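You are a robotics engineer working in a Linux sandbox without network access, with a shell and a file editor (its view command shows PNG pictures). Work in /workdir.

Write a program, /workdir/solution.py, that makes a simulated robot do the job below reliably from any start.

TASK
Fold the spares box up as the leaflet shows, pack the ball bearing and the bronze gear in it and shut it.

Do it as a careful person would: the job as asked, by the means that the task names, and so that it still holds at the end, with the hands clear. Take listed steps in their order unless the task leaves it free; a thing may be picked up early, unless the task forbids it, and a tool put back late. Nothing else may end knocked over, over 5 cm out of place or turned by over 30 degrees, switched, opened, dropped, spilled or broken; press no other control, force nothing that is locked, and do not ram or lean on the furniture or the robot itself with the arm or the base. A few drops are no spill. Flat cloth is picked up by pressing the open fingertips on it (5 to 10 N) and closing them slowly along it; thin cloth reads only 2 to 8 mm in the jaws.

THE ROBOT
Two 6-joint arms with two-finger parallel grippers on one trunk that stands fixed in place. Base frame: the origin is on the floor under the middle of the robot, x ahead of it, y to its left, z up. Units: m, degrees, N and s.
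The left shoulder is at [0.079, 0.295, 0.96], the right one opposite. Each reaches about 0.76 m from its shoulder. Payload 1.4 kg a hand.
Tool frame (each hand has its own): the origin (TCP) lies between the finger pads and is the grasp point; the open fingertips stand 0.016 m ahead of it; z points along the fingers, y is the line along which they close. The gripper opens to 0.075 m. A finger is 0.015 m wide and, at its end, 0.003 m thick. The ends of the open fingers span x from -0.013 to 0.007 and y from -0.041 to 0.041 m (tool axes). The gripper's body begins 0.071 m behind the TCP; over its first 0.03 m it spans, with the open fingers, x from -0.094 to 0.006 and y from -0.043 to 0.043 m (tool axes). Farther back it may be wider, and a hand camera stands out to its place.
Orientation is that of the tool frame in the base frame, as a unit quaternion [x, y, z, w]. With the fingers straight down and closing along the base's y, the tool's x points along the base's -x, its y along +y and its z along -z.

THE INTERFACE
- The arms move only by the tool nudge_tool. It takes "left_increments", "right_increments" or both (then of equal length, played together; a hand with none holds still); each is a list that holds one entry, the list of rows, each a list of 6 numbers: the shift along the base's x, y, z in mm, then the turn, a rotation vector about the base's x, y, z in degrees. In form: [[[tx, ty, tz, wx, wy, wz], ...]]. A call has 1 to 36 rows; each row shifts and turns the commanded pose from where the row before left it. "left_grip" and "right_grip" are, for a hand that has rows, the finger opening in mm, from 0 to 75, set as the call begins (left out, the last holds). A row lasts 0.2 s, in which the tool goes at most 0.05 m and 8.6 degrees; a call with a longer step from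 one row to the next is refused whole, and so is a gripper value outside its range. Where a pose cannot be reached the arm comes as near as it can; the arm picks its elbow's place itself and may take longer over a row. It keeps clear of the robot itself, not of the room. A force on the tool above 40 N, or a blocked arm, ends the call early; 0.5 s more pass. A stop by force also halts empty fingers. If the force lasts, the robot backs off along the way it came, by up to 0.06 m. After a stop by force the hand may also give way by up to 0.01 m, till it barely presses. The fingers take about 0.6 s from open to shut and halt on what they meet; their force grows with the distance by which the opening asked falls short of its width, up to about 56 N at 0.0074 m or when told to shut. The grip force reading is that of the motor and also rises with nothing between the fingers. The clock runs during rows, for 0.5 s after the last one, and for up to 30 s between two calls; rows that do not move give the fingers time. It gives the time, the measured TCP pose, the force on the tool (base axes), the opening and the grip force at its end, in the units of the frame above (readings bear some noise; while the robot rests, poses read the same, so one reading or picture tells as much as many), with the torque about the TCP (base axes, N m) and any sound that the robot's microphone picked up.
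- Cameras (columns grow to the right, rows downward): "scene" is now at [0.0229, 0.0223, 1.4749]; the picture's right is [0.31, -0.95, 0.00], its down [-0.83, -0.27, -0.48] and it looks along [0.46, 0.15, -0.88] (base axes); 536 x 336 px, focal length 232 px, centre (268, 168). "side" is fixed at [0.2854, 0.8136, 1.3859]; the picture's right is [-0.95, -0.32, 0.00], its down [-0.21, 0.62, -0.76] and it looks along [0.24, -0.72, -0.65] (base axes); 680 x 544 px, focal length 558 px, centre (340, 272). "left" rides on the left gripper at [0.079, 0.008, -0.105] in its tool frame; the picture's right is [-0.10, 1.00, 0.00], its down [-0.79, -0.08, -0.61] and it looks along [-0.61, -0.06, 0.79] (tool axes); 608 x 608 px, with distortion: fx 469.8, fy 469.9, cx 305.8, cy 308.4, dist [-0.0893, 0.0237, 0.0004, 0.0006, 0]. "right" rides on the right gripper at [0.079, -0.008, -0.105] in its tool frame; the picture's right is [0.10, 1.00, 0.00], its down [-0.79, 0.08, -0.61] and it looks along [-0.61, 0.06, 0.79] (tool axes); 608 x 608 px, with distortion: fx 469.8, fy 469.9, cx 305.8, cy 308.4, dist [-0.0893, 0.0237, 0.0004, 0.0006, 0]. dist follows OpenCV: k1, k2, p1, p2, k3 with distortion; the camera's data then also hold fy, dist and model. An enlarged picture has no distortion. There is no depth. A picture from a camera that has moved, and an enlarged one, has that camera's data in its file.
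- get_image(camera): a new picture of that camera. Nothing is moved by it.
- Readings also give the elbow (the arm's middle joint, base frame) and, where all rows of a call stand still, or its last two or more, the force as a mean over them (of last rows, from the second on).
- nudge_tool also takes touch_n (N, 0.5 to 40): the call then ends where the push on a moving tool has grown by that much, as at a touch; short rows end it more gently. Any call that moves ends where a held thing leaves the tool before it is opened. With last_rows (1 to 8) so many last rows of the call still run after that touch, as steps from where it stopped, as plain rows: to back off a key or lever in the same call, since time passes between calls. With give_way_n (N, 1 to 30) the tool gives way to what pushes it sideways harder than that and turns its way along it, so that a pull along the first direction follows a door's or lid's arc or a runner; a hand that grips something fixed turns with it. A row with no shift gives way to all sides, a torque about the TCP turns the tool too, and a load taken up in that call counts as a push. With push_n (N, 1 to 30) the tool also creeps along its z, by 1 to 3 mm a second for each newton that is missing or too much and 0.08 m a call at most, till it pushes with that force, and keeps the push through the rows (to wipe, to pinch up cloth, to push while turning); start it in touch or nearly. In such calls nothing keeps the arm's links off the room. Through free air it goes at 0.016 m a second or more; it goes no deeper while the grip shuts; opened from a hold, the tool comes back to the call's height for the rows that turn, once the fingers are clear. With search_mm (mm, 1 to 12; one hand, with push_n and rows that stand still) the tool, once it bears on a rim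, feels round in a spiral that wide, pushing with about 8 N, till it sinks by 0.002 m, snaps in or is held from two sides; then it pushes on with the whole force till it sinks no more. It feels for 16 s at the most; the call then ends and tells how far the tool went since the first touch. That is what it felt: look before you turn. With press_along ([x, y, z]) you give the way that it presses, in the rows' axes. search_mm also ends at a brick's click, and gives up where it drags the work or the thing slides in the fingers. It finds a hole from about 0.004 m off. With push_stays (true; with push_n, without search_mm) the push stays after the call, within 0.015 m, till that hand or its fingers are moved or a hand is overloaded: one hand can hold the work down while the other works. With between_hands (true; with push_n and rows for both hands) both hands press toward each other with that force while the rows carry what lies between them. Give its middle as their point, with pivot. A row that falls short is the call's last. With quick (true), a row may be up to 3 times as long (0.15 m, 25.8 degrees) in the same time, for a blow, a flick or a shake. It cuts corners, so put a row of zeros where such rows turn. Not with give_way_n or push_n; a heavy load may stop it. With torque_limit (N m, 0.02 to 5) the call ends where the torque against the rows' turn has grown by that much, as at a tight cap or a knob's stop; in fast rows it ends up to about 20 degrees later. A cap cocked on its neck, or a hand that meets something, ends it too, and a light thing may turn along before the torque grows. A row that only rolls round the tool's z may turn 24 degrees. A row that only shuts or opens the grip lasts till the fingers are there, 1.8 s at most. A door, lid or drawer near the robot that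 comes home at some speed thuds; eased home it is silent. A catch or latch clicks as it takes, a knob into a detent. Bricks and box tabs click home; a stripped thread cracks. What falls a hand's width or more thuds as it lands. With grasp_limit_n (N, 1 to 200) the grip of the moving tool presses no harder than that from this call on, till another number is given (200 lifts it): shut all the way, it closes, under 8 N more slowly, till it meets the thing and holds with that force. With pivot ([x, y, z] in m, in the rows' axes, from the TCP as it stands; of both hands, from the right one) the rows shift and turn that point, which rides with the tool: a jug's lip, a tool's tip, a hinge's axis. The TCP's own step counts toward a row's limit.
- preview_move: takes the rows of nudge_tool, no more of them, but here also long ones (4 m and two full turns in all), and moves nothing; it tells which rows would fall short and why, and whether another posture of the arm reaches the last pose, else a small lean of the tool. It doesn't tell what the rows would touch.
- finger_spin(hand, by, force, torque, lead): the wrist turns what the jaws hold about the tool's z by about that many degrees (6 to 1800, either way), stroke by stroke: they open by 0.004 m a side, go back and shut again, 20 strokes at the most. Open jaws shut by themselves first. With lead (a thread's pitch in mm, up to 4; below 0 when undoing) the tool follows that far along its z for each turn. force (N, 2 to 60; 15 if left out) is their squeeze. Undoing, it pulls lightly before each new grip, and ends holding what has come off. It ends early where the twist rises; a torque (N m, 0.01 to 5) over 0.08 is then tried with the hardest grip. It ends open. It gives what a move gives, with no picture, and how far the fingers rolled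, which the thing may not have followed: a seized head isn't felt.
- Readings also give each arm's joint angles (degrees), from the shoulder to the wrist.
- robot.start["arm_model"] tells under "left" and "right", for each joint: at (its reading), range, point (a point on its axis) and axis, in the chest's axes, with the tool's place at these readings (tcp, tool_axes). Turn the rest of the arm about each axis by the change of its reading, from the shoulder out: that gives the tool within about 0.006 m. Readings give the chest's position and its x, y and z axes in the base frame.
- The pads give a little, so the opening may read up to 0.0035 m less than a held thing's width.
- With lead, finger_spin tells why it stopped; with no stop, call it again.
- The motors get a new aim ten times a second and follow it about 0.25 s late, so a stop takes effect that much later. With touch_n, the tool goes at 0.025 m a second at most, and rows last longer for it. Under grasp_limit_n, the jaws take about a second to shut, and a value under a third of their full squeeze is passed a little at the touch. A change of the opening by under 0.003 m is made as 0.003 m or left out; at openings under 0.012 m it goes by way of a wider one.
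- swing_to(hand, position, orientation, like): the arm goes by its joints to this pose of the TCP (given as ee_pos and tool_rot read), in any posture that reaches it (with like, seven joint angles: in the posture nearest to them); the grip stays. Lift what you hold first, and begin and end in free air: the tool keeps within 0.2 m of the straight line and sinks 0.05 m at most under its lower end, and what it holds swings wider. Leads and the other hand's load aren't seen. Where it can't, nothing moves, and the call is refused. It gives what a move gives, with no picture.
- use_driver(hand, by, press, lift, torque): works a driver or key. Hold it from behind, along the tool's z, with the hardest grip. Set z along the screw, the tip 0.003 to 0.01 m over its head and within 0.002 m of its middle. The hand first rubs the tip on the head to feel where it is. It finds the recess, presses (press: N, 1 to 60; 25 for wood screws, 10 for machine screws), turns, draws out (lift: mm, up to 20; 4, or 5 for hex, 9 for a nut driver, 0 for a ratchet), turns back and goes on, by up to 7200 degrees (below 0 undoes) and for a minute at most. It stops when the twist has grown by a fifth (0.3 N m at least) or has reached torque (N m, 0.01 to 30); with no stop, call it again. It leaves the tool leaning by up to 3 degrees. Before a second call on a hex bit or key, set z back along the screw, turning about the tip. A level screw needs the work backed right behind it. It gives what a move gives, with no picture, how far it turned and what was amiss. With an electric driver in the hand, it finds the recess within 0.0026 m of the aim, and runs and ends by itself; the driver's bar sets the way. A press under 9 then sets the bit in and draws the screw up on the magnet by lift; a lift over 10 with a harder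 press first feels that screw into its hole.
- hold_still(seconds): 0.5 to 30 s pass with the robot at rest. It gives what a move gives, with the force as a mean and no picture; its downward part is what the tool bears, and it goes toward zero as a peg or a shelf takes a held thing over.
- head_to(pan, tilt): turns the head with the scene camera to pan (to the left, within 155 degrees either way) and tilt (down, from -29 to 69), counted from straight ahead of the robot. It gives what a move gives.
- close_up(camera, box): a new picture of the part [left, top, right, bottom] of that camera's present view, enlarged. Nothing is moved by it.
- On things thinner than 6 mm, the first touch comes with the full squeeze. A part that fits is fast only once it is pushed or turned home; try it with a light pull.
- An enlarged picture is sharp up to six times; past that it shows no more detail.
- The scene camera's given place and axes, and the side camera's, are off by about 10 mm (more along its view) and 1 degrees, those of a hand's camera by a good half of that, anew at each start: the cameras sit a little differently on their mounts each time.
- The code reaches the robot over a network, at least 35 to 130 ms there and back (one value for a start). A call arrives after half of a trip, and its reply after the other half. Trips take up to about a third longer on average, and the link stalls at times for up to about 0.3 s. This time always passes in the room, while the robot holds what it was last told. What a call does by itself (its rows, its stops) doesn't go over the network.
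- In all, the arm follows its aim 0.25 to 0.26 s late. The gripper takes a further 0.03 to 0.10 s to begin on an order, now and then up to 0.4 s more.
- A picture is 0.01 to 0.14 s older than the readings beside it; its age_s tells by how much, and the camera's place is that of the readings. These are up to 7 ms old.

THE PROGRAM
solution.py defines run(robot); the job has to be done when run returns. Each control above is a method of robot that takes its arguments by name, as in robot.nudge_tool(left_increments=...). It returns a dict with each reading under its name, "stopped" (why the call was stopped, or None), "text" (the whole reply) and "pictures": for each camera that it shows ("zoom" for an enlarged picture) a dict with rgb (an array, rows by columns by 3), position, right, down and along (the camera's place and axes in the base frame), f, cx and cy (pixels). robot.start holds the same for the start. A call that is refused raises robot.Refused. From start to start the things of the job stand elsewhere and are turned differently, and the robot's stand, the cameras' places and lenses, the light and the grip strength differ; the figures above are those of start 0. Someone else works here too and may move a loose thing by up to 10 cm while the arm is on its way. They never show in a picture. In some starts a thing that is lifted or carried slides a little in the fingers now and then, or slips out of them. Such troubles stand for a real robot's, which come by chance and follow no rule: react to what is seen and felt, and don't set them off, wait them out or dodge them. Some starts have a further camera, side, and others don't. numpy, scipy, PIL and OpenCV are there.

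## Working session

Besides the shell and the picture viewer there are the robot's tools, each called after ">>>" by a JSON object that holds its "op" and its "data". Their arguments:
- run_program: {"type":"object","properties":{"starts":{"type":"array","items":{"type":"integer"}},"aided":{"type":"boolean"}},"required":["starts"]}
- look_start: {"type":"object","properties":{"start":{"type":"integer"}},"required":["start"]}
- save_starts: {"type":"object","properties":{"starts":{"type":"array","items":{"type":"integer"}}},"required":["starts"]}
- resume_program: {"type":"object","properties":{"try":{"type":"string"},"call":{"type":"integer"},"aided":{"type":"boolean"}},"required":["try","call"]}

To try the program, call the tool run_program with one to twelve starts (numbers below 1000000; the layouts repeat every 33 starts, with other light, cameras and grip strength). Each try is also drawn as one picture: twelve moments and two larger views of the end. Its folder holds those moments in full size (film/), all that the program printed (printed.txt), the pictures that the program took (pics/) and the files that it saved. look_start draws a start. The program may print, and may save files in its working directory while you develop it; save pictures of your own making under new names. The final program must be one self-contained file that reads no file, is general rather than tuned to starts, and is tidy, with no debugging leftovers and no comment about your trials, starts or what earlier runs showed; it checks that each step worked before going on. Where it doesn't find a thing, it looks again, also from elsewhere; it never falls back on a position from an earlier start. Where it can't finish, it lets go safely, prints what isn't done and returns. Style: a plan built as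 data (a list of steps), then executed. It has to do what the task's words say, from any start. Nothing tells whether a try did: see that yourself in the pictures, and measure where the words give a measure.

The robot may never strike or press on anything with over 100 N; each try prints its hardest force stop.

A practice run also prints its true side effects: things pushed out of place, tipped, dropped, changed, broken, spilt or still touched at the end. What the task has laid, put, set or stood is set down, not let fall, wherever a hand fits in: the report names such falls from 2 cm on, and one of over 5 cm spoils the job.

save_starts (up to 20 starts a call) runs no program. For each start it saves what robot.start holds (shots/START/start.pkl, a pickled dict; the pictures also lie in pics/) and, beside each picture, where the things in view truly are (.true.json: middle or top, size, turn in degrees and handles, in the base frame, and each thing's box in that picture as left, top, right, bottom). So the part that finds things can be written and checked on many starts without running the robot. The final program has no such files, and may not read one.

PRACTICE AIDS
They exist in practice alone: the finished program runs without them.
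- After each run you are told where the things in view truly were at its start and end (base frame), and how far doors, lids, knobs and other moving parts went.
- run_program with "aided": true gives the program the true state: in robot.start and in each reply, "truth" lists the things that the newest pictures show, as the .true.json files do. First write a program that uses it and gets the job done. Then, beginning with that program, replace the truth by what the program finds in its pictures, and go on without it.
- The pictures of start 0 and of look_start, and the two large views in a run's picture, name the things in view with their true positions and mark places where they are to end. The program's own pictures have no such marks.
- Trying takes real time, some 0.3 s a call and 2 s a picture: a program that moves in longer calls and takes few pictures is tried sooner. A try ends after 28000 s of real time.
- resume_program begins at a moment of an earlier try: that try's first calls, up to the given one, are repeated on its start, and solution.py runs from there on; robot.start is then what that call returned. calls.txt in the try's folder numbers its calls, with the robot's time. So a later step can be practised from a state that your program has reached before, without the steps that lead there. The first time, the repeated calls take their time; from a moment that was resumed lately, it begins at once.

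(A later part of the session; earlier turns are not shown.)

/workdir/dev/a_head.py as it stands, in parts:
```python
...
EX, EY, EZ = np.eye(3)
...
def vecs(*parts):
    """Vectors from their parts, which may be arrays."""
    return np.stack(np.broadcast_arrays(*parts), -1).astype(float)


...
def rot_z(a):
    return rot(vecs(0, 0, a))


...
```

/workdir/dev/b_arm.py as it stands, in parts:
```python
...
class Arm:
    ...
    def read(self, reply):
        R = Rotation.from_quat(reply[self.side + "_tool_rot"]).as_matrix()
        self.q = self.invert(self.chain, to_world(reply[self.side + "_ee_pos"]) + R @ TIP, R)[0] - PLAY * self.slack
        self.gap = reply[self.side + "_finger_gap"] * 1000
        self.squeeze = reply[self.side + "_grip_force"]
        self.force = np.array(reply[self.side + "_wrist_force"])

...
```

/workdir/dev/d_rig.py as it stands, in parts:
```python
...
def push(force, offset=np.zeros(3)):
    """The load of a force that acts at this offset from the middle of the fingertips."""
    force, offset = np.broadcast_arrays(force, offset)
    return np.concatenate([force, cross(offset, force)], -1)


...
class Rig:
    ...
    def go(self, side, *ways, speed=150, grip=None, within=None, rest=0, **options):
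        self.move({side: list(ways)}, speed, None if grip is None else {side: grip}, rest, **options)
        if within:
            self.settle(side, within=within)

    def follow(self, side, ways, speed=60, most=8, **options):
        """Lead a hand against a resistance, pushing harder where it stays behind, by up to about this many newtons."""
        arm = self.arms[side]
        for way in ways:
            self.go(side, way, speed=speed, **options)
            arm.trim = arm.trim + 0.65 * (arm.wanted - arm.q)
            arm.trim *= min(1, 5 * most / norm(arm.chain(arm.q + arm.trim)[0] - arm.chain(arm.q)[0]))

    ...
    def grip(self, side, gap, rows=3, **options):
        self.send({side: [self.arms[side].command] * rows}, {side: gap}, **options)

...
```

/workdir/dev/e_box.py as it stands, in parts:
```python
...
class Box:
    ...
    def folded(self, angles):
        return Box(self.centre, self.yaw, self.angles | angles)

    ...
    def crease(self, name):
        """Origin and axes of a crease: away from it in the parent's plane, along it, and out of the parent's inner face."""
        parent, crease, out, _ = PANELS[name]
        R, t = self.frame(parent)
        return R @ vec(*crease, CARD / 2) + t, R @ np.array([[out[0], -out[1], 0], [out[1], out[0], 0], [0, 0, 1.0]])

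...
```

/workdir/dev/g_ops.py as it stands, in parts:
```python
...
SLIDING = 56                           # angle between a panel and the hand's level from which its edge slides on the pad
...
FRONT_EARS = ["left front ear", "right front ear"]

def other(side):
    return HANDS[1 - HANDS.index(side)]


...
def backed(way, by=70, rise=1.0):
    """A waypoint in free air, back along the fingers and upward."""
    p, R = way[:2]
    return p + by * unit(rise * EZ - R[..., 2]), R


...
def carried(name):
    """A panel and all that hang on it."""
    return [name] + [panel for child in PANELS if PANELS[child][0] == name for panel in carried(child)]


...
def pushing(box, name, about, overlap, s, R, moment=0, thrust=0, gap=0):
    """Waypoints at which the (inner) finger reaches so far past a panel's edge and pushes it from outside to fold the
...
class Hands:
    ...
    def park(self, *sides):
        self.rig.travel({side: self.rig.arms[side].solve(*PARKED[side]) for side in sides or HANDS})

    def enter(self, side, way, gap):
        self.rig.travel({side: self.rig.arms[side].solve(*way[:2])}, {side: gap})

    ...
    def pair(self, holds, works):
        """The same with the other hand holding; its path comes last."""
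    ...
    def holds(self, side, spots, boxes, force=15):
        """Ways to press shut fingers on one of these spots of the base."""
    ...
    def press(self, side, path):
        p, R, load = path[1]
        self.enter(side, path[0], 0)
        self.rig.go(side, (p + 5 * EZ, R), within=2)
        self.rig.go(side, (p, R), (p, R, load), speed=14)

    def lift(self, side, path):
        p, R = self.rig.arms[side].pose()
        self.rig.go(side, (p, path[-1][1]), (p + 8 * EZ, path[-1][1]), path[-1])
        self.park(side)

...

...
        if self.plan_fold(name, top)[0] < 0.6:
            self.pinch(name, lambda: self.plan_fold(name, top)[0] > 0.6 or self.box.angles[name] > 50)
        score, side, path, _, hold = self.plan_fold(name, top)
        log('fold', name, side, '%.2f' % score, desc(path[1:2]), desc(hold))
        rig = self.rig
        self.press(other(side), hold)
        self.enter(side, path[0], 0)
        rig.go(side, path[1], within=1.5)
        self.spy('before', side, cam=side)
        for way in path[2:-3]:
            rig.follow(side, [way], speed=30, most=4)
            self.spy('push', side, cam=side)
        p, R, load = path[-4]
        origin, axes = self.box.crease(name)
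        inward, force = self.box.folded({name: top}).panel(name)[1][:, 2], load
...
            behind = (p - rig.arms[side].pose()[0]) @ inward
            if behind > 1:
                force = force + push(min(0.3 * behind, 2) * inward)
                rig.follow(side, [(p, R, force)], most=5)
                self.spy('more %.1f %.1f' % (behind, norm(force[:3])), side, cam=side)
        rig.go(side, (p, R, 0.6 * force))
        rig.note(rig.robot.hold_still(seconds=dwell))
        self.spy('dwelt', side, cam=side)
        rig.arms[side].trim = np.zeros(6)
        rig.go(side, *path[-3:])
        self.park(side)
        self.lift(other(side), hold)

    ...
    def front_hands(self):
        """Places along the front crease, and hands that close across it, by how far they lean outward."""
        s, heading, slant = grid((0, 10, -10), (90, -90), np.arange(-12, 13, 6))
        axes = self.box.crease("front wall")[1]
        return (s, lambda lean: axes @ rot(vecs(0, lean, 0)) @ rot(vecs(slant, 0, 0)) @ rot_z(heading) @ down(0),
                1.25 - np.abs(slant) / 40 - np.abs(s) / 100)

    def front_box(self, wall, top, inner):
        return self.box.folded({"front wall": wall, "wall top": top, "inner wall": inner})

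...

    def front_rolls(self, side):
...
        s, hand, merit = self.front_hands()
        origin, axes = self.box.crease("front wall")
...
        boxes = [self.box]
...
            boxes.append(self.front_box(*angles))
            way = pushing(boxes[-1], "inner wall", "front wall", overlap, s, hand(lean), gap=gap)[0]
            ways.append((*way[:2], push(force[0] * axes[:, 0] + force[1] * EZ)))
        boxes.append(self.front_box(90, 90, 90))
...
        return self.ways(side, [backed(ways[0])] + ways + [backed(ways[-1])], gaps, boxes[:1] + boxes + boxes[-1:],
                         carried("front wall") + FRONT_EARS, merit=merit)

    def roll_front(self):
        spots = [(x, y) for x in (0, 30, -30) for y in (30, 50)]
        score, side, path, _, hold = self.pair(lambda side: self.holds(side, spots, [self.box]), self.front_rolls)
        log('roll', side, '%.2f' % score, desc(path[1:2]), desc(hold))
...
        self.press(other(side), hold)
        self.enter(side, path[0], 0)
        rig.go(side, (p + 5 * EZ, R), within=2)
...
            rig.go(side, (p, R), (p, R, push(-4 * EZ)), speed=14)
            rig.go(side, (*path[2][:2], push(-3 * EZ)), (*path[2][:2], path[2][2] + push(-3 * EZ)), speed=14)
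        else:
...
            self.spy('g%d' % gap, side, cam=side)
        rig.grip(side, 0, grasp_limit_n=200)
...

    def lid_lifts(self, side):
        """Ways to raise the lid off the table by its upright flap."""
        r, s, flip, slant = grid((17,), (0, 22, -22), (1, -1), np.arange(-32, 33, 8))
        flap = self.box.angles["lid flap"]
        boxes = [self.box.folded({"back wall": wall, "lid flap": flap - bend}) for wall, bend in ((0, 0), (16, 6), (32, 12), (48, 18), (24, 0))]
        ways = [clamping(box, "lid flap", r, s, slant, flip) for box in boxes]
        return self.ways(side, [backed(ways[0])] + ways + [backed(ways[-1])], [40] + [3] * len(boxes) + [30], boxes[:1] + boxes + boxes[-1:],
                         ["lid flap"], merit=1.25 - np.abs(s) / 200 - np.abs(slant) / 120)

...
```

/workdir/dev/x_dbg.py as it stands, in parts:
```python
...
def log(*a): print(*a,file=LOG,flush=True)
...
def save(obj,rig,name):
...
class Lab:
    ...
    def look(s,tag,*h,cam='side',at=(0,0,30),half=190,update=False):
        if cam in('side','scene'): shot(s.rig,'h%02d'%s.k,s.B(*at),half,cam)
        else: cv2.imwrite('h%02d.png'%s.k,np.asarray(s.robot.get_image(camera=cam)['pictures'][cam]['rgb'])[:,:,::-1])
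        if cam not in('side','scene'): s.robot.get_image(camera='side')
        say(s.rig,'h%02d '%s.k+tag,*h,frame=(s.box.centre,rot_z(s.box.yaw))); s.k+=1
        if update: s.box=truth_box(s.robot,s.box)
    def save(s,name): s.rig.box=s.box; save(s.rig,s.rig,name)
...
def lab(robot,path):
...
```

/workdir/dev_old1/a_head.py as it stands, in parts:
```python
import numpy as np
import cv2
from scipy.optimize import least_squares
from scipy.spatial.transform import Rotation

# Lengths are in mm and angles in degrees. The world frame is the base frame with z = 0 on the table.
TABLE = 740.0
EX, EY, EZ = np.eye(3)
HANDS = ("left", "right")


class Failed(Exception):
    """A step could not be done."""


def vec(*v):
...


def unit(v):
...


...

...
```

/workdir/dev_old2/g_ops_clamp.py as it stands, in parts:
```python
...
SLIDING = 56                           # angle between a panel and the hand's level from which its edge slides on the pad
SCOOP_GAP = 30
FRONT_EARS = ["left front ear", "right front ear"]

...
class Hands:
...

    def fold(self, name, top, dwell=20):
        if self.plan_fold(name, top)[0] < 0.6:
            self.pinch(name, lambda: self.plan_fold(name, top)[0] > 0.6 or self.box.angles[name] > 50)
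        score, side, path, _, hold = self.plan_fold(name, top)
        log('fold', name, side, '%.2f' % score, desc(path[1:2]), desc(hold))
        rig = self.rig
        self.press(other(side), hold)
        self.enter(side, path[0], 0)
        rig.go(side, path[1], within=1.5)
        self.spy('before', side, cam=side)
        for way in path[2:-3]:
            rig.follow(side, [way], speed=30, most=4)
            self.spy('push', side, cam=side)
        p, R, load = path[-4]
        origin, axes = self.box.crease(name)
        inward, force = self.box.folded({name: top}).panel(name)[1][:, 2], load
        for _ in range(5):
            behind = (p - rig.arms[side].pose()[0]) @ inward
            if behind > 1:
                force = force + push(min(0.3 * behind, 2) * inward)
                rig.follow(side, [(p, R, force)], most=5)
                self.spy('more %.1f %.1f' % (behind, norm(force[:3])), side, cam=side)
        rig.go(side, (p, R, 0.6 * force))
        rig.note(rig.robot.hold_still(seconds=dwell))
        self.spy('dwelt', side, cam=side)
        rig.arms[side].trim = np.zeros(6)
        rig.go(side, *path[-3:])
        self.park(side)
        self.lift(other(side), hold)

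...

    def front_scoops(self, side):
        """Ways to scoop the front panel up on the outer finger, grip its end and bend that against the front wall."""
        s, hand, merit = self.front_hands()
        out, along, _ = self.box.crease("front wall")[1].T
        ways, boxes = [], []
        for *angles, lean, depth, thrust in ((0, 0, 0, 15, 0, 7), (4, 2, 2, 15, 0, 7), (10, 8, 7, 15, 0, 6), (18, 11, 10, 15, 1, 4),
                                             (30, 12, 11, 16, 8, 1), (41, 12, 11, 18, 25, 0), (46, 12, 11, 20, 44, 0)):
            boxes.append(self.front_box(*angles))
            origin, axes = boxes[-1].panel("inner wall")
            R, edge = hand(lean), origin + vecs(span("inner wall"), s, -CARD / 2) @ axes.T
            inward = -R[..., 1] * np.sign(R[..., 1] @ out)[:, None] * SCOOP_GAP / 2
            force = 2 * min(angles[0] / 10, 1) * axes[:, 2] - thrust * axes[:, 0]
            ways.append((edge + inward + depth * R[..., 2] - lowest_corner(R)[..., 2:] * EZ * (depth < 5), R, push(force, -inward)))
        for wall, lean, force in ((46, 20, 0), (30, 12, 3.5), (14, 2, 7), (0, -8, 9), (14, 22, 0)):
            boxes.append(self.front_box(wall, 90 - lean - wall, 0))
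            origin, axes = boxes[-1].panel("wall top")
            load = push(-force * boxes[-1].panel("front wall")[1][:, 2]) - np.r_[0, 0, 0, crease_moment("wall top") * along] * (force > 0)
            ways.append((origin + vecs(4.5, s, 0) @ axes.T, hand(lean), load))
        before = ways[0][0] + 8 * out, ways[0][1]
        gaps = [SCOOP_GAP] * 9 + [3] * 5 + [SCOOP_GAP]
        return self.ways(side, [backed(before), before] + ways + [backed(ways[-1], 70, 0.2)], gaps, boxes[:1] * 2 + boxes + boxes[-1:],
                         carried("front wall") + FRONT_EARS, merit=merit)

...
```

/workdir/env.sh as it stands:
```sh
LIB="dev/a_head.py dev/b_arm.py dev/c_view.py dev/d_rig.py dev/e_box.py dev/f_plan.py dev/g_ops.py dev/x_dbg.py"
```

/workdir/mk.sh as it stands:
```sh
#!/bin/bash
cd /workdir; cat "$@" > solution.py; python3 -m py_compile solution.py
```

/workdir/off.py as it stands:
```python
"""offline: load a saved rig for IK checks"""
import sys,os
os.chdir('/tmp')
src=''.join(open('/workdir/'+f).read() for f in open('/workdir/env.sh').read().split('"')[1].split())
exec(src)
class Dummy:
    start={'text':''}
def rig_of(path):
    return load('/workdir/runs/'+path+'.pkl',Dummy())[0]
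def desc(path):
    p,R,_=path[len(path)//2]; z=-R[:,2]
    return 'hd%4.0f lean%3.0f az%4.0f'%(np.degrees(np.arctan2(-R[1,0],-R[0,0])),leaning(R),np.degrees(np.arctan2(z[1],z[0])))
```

```bash
cd /workdir
cp dev/g_ops.py dev_old2/g_ops_clamp.py; python3 - <<'E'
p='dev/g_ops.py'; s=open(p).read()
a=s.index("    def front_scoops(self, side):"); b=s.index("    def lid_lifts(self, side):")
new='''    def roll_stages(self):
        """The stages of ROLL that are still ahead."""
        wall, top = self.box.angles["front wall"], self.box.angles["wall top"]
        return [(angles[0], max(angles[1], top + 8 * (wall > 8)), angles[2], *rest) for angles, *rest in ROLL
                if wall < 8 or angles[0] > wall + 10 and (angles[0] < 90 or angles[1] > top + 10)]

    def front_rolls(self, side):
        """Ways to scoop the front wall up, turn the inner wall over the ears and shut the jaws on both."""
        s, hand, merit = self.front_hands()
        origin, axes = self.box.crease("front wall")
        stages = self.roll_stages()
        boxes = [self.box]
        overlap = min(14, self.box.angles["front wall"] / 2)
        ways = [(pushing(self.box, "inner wall", "front wall", overlap, s, hand(15))[0][0] + 8 * axes[:, 0], hand(15))]
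        for *angles, overlap, gap, lean, force in stages:
            boxes.append(self.front_box(*angles))
            way = pushing(boxes[-1], "inner wall", "front wall", overlap, s, hand(lean), gap=gap)[0]
            ways.append((*way[:2], push(force[0] * axes[:, 0] + force[1] * EZ)))
        boxes.append(self.front_box(90, 90, 90))
        ways.append((origin + vecs(-3.3, s, 10) @ axes.T, hand(0)))
        gaps = [0, 0] + [stage[4] for stage in stages] + [10, 34]
        return self.ways(side, [backed(ways[0])] + ways + [backed(ways[-1])], gaps, boxes[:1] + boxes + boxes[-1:],
                         carried("front wall") + FRONT_EARS, merit=merit)

    def roll_front(self):
        spots = [(x, y) for x in (0, 30, -30) for y in (30, 50)]
        score, side, path, _, hold = self.pair(lambda side: self.holds(side, spots, [self.box]), self.front_rolls)
        log('roll', side, '%.2f' % score, desc(path[1:2]), desc(hold))
        rig, arm, (p, R, _) = self.rig, self.rig.arms[side], path[1]
        self.press(other(side), hold)
        self.enter(side, path[0], 0)
        rig.go(side, (p + 5 * EZ, R), within=2)
        if self.box.angles["front wall"] < 8:
            rig.go(side, (p, R), (p, R, push(-4 * EZ)), speed=14)
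            rig.go(side, (*path[2][:2], push(-3 * EZ)), (*path[2][:2], path[2][2] + push(-3 * EZ)), speed=14)
        else:
            rig.go(side, path[1])
        for way, gap in zip(path[2:-1], [stage[4] for stage in self.roll_stages()] + [20]):
            rig.follow(side, [way], grip=gap, most=5 if way[0][2] > 50 or gap else 0.01, speed=40)
            self.spy('g%d' % gap, side, cam=side)
        rig.grip(side, 0, grasp_limit_n=200)
        self.spy('shut', side, cam=side)
        arm.trim = np.zeros(6)
        rig.grip(side, 34)
        rig.go(side, path[-1])
        self.park(side)
        self.lift(other(side), hold)

'''
s=s[:a]+new+s[b:]
s=s.replace('SCOOP_GAP = 30\n','''# Stages of the front wall's roll: angles of the wall, its top and the inner wall; how far the finger reaches past the
# edge; the jaws' opening; the hand's outward lean; the force outward and upward.
ROLL = (((0, 0, 0), 0, 0, 15, (-7, 0)), ((4, 2, 2), 0, 0, 15, (-7, 0)), ((10, 8, 7), 0, 0, 15, (-6.3, -0.5)),
        ((18, 11, 10), 1, 0, 15, (-4.4, -0.8)), ((34, 12, 11), 6, 0, 15, (-2.6, 0)), ((54, 12, 11), 12, 0, 15, (-2, 0)),
        ((74, 12, 11), 15, 0, 15, (-1.8, 0)), ((91, 14, 11), 16, 0, 15, (-2.5, -1)), ((92, 30, 14), 16, 0, 15, (-3.5, -3)),
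        ((92, 46, 14), 16, 12, 15, (-2.5, -4.5)), ((91, 62, 14), 16, 26, 15, (-1.5, -5.5)), ((90, 76, 14), 16, 38, 15, (0, -6)),
        ((90, 86, 22), 16, 39, 15, (0, -6.5)), ((90, 90, 36), 13, 35, 12, (0, -6.5)), ((90, 90, 50), 7, 33, 8, (0, -5)),
        ((90, 90, 60), 1, 31, 4, (0, -3)))
''')
s=s.replace("def fold(self, name, top, dwell=20):","def fold(self, name, top, dwell=25):")
s=s.replace("for _ in range(5):\n            behind","for _ in range(5 * (dwell > 1)):\n            behind")
open(p,'w').write(s)
E
cat > /tmp/t.py <<'E'
exec(open('/workdir/off.py').read())
L=Lab(Dummy(),'067_start6/ears'); 
H=Hands(L.rig,L.box.folded({'left side':86,'right side':85}))
spots = [(x, y) for x in (0, 30, -30) for y in (30, 50)]
def show(path):
    for p,R,f in path: print((p-H.box.centre)@rot_z(H.box.yaw), f[:3]@rot_z(H.box.yaw))
r=H.pair(lambda side: H.holds(side, spots, [H.box]), H.front_rolls); print(r[0],r[1]); show(r[2])
H.box=H.front_box(52,40,6)
r=H.pair(lambda side: H.holds(side, spots, [H.box]), H.front_rolls); print(r[0],r[1]); show(r[2][:6])
E
python3 /tmp/t.py
cat > dev/h9.py <<'E'
DEBUG=1
def run(robot):
    L,H,see=lab(robot,'067_start6/ears')
    see('start')
    try:
        for n in('left side','right side'): H.fold(n,97,1); see('folded')
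        L.save('upright')
        H.roll_front(); see('rolled')
        L.save('rolled'); L.look('p')
    except Exception as e:
        import traceback; log('FAILED',traceback.format_exc()[-400:]); L.look('f')
E
. ./env.sh; ./mk.sh $LIB dev/h9.py
```

```text
0.3029170989990234 right
[  12.6 -186.1   71. ] [0. 0. 0.]
[  16.2 -177.     1.6] [0. 0. 0.]
[  16.2 -169.     1.6] [-0.  7.  0.]
[  16.2 -168.7   11. ] [-0.  7.  0.]
[  16.2 -164.7   29.1] [ 0.   6.3 -0.5]
[  16.2 -160.5   44.3] [-0.   4.4 -0.8]
[  12.  -145.3   61.2] [0.  2.6 0. ]
[  11.4 -119.2   74. ] [0. 2. 0.]
[ 11.7 -90.   80.4] [-0.   1.8  0. ]
[ 12.9 -65.1  80. ] [ 0.   2.5 -1. ]
[ 13.6 -53.2  74.4] [-0.   3.5 -3. ]
[ 13.8 -53.9  64.2] [ 0.   2.5 -4.5]
[ 13.9 -57.4  54.2] [-0.   1.5 -5.5]
[ 13.8 -62.2  45.5] [ 0.  0. -6.]
[ 13.4 -63.   35.9] [ 0.   0.  -6.5]
[ 12.9 -62.   27.2] [ 0.   0.  -6.5]
[ 12.4 -61.9  18.3] [ 0.  0. -5.]
[ 11.5 -63.3  10.3] [ 0.  0. -3.]
[ 10.  -73.2  11.5] [0. 0. 0.]
[  6.3 -73.2  81.4] [0. 0. 0.]
0.3029170989990234 right
[   8.1 -121.   142.9] [0. 0. 0.]
[  11.8 -111.9   73.6] [0. 0. 0.]
[ 13.5 -67.8  74.4] [-0.   1.8  0. ]
[ 13.9 -57.4  54.2] [-0.   1.5 -5.5]
[ 13.8 -62.2  45.5] [ 0.  0. -6.]
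[ 13.4 -63.   35.9] [ 0.   0.  -6.5]
```

>>> {"op": "resume_program", "data": {"try": "067_start6", "call": 672, "aided": true}}

```text
start 6: the program ran to its end; ended at 1851 s after 131 calls; force stops 0; side effects: none; picture: runs/068_start6/film.png
truly, at the start (base frame, m): spares box middle [0.448, 0.044, 0.741], turned -16.0 degrees; ball bearing middle [0.58, -0.178, 0.749], turned -97.0 degrees; spares box inside top [0.449, 0.046, 0.743], turned -16.0 degrees; bronze gear middle [0.361, -0.182, 0.748], turned 30.0 degrees; spares box left side middle [0.353, 0.072, 0.741], turned to 0.0 degrees (shut 90.0, open 0.0); spares box left back ear middle [0.382, 0.167, 0.741], turned to 0.0 degrees (shut 90.0, open 0.0); spares box inner wall middle [0.406, -0.101, 0.741], turned to 0.0 degrees (shut 90.0, open 0.0); spares box left front ear middle [0.325, -0.026, 0.741], turned to -0.0 degrees (shut 90.0, open 0.0); spares box wall top middle [0.413, -0.076, 0.741], turned to -0.0 degrees (shut 90.0, open 0.0); spares box front wall middle [0.42, -0.051, 0.741], turned to -0.0 degrees (shut 90.0, open 0.0); spares box back wall middle [0.477, 0.139, 0.741], turned to -0.0 degrees (shut 90.0, open 0.0); spares box left lid wing middle [0.419, 0.257, 0.741], turned to 0.0 degrees (shut 90.0, open 0.0); spares box right front ear middle [0.515, -0.082, 0.741], turned to -0.0 degrees (shut 90.0, open 0.0); spares box lid middle [0.503, 0.229, 0.741], turned to 0.0 degrees (shut 90.0, open 0.0); spares box right side middle [0.544, 0.016, 0.741], turned to 0.0 degrees (shut 90.0, open 0.0); spares box right back ear middle [0.571, 0.111, 0.741], turned to 0.0 degrees (shut 90.0, open 0.0)
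truly, at the end (base frame, m): spares box middle [0.42, 0.059, 0.742], turned 15.0 degrees; ball bearing middle [0.58, -0.178, 0.749], turned -97.0 degrees; spares box inside top [0.42, 0.06, 0.743], turned 15.0 degrees; bronze gear middle [0.361, -0.182, 0.748], turned 30.0 degrees; spares box lid flap middle [0.347, 0.332, 0.742], turned to 0.0 degrees (shut 90.0, open 0.0); spares box left lid wing middle [0.284, 0.225, 0.742], turned to 0.0 degrees (shut 90.0, open 0.0); spares box lid middle [0.37, 0.245, 0.742], turned to -0.1 degrees (shut 90.0, open 0.0); spares box right lid wing middle [0.456, 0.271, 0.742], turned to 0.1 degrees (shut 90.0, open 0.0); spares box left back ear middle [0.351, 0.113, 0.765], turned to 97.0 degrees (shut 90.0, open 0.0); spares box back wall middle [0.395, 0.155, 0.742], turned to 0.1 degrees (shut 90.0, open 0.0); spares box right back ear middle [0.454, 0.14, 0.766], turned to 96.3 degrees (shut 90.0, open 0.0); priming bung middle [0.33, 0.605, 0.756], turned -90.0 degrees; spares box left side middle [0.345, 0.039, 0.764], turned to 86.5 degrees (shut 90.0, open 0.0); pump vane middle [0.465, 0.568, 0.758], turned 0.0 degrees; spares box inner wall middle [0.459, -0.087, 0.742], turned to 0.7 degrees (shut 90.0, open 0.0); spares box left front ear middle [0.391, -0.022, 0.766], turned to 95.9 degrees (shut 90.0, open 0.0)
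truly, parts that move: spares box left side turns from 90 (shut) to 0 (open) degrees: 0 at the start, 0 to 144.6 on the way, 86.5 at the end; spares box left back ear turns from 90 (shut) to 0 (open) degrees: 0 at the start, -23.7 to 162.3 on the way, 97 at the end; spares box inner wall turns from 90 (shut) to 0 (open) degrees: 0 at the start, 0 to 2.4 on the way, 0.7 at the end; spares box left front ear turns from 90 (shut) to 0 (open) degrees: -0 at the start, -23.7 to 160.4 on the way, 95.9 at the end; spares box wall top turns from 90 (shut) to 0 (open) degrees: -0 at the start, -0.1 to 2.8 on the way, 0.5 at the end; spares box front wall turns from 90 (shut) to 0 (open) degrees: -0 at the start, -0.1 to 3.7 on the way, -0 at the end; spares box back wall turns from 90 (shut) to 0 (open) degrees: -0 at the start, -0.9 to 1.5 on the way, 0.1 at the end; spares box left lid wing turns from 90 (shut) to 0 (open) degrees: 0 at the start, 0 to 0 on the way, 0 at the end
```

```bash
cd /workdir; ./L 80 | sed 's/box \[[^]]*\]//; s/ [LR]BE [-0-9]*?\?//g'
```

```text
/workdir/runs/068_start6
676 1692 start  15.0 RS 77? LS 80 RFE 98? LFE 96
fold left side right 1.02 hd 122 lean 24 az-120 hd -75 lean 12 az  90
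684 1713.9 h00 before R p[-96.4   7.4  31.3] e[-0.3  0.7 -0.3] F[-0.4 -1.1  0.5] g0.0  15.0 RS 77 LS 80 RFE 98 LFE 96
687 1715.8 h01 push R p[-83.1   7.3  34.2] e[-4.3  1.1 -1.8] F[-2.7 -2.5  0.2] g0.0  15.0 RS 77 LS 88 RFE 98 LFE 96
690 1717.2 h02 push R p[-81.4   7.1  34.3] e[-3.5  0.9 -1.8] F[-2.6 -1.8  0.8] g0.0  15.0 RS 77 LS 90 RFE 98 LFE 96
694 1720.2 h03 dwelt R p[-80.3   7.1  34.5] e[-2.4  0.9 -1.6] F[-3.  -1.7  0.2] g0.0  15.0 RS 77 LS 92 RFE 98 LFE 96
702 1736 folded  15.0 RS 77? LS 86 RFE 98? LFE 96
fold right side left 1.03 hd-105 lean 12 az  90 hd 105 lean 12 az-150
714 1763.6 h04 before L p[104.8   8.6  29.3] e[-0.5  0.4 -1. ] F[-0.9  0.9  1.7] g0.0  15.0 RS 77 LS 86 RFE 98 LFE 96
717 1765.7 h05 push L p[89.8  6.6 35.9] e[ 4.5 -0.3  0.7] F[ 3.4 -0.8  0. ] g0.0  15.0 RS 86 LS 86 RFE 98 LFE 96
720 1767.2 h06 push L p[85.   6.4 36.1] e[ 3.3  0.  -0. ] F[ 4.  -0.9 -1.2] g0.0  15.0 RS 92 LS 86 RFE 98 LFE 96
724 1770.2 h07 dwelt L p[84.7  6.2 36.2] e[ 3.  -0.1  0.1] F[ 5.  -1.5 -1.4] g0.0  15.0 RS 92 LS 86 RFE 98 LFE 96
732 1786 folded  15.0 RS 85? LS 86 RFE 98? LFE 96
== saved upright at call 732
roll right 0.75 hd  13 lean 16 az -97 hd  30 lean 12 az 120
742 1806.7 h08 g0 R p[   6.8 -171.3    2.6] e[ 0.5 -2.3  1. ] F[ 1.4 -8.6 -1.6] g0.0  15.0 RS 85 LS 86 RFE 98 LFE 96
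745 1808.3 h09 g0 R p[   7.  -170.6   12.7] e[ 0.8 -2.   1.7] F[ 2.9 -6.9 -0.4] g0.0  15.0 RS 85 LS 86 RFE 98 LFE 96 FW 4 TOP 3 IW 2
748 1810.2 h10 g0 R p[   5.1 -130.1   34.9] e[-1.1 34.6  5.8] F[ 0.  -0.2 -0.2] g0.0  15.0 RS 85 LS 86 RFE 98 LFE 96 IW 1
751 1811.9 h11 g0 R p[   3.9 -132.2   47.5] e[-2.2 28.4  3.2] F[-0.3 -0.6 -1.3] g0.0  15.0 RS 85 LS 86 RFE 98 LFE 96 IW 1
754 1813.8 h12 g0 R p[   2.  -129.9   63.9] e[-0.  15.4  2.6] F[ 0.2 -1.1 -1.6] g0.0  15.0 RS 85 LS 86 RFE 98 LFE 96 IW 1
757 1815.8 h13 g0 R p[   3.2 -117.3   75.3] e[1.8 1.9 1.3] F[-0.7 -0.7 -0.6] g0.0  15.0 RS 85 LS 86 RFE 98 LFE 96 IW 1
760 1817.9 h14 g0 R p[  2.3 -90.5  79.8] e[ 0.5 -0.6 -0.6] F[-2.7 -2.  -0.3] g0.0  15.0 RS 85 LS 86 RFE 98 LFE 96 IW 1
763 1820.0 h15 g0 R p[  3.1 -63.5  76.6] e[ 0.2  1.5 -3.4] F[-3.9 -2.1 -0.1] g0.0  15.0 RS 85 LS 86 RFE 98 LFE 96 IW 1
766 1821.7 h16 g0 R p[  1.8 -48.7  67.1] e[-1.7  4.4 -7.3] F[-3.6 -2.2  0.3] g0.0  15.0 RS 85 LS 86 RFE 98 LFE 96 IW 1
769 1823.4 h17 g12 R p[  0.8 -59.4  52.2] e[ -3.   -5.4 -12. ] F[0.1 0.3 0.4] g12.2  15.0 RS 85 LS 86 RFE 98 LFE 96 IW 1
772 1825.0 h18 g26 R p[  3.5 -68.3  47. ] e[ -0.4 -10.8  -7.2] F[ 0.  -0.2  0.9] g25.8  15.0 RS 85 LS 86 RFE 98 LFE 96 IW 1
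775 1826.7 h19 g38 R p[  2.5 -75.9  38.6] e[ -1.3 -13.7  -6.9] F[0.3 0.5 1. ] g38.0  15.0 RS 85 LS 86 RFE 98 LFE 96 IW 1
778 1828.4 h20 g39 R p[  5.1 -74.4  31.7] e[  1.7 -11.5  -4.2] F[ 0.5 -0.7  0.6] g38.0  15.0 RS 85 LS 86 RFE 98 LFE 96 IW 1
781 1830.1 h21 g35 R p[  0.7 -57.8  25.4] e[-2.2  4.2 -1.8] F[-4.4 -2.2 -0.1] g35.0  15.0 RS 85 LS 86 RFE 98 LFE 96 IW 1
784 1831.7 h22 g33 R p[  3.7 -58.5  22.7] e[1.3 3.4 4.4] F[-3.5 -2.5  0.2] g31.9  15.0 RS 85 LS 86 RFE 98 LFE 96 IW 1
787 1833.4 h23 g31 R p[  4.7 -59.2  19.4] e[3.2 4.1 9.1] F[-3.7 -3.2  0.3] g31.9  15.0 RS 85 LS 86 RFE 98 LFE 96 IW 1
790 1835.1 h24 g20 R p[  3.6 -68.8  23.4] e[ 3.6  4.4 11.9] F[-4.  -1.9 -0.6] g20.1  15.0 RS 85 LS 86 RFE 98 LFE 96 IW 1
793 1836.5 h25 shut R p[  2.7 -68.4  23.5] e[ 2.7  4.8 12. ] F[-1.1 -0.7  0.1] g0.0  15.0 RS 85 LS 86 RFE 98 LFE 96 IW 1
802 1851 rolled  15.0 RS 85? LS 86 RFE 98? LFE 96 IW 1
== saved rolled at call 802
803 1850.9 h26 p  15.0 RS 85? LS 86 RFE 98? LFE 96 IW 1
```

```bash
cd /workdir; cat env.sh mk.sh L M; wc -l dev/*.py
```

```text
LIB="dev/a_head.py dev/b_arm.py dev/c_view.py dev/d_rig.py dev/e_box.py dev/f_plan.py dev/g_ops.py dev/x_dbg.py"
#!/bin/bash
cd /workdir; cat "$@" > solution.py; python3 -m py_compile solution.py
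#!/bin/bash
d=$(ls -d /workdir/runs/* | tail -${2:-1} | head -1); echo $d; cat $d/log.txt | tail -${1:-60} | cut -c1-260
#!/bin/bash
# M cols scale idx... : montage of hNN pictures of the latest run
d=$(ls -d /workdir/runs/* | tail -1); c=$1; s=$2; shift 2; python3 /workdir/mont.py /tmp/m.png $c $s $(for i in "$@"; do printf "$d/h%02d.png " $i; done)
    78 dev/a_head.py
   218 dev/b_arm.py
    71 dev/base.py
   126 dev/c_view.py
   167 dev/d_rig.py
    17 dev/e1.py
    11 dev/e2.py
    16 dev/e3.py
    19 dev/e4.py
    12 dev/e5.py
    15 dev/e6.py
    22 dev/e7.py
    95 dev/e_box.py
    16 dev/f1.py
    17 dev/f2.py
    27 dev/f3.py
    20 dev/f4.py
    24 dev/f5.py
    40 dev/f6.py
    14 dev/f7.py
    28 dev/f8.py
   111 dev/f_plan.py
    27 dev/g1.py
    12 dev/g2.py
    25 dev/g3.py
    26 dev/g4.py
    13 dev/g5.py
   560 dev/g_ops.py
    62 dev/h1.py
    47 dev/h10.py
    55 dev/h2.py
     8 dev/h3.py
    54 dev/h4.py
    72 dev/h5.py
    67 dev/h6.py
    76 dev/h7.py
    13 dev/h8.py
    11 dev/h9.py
    57 dev/vis0.py
   128 dev/x_dbg.py
  2477 total
```

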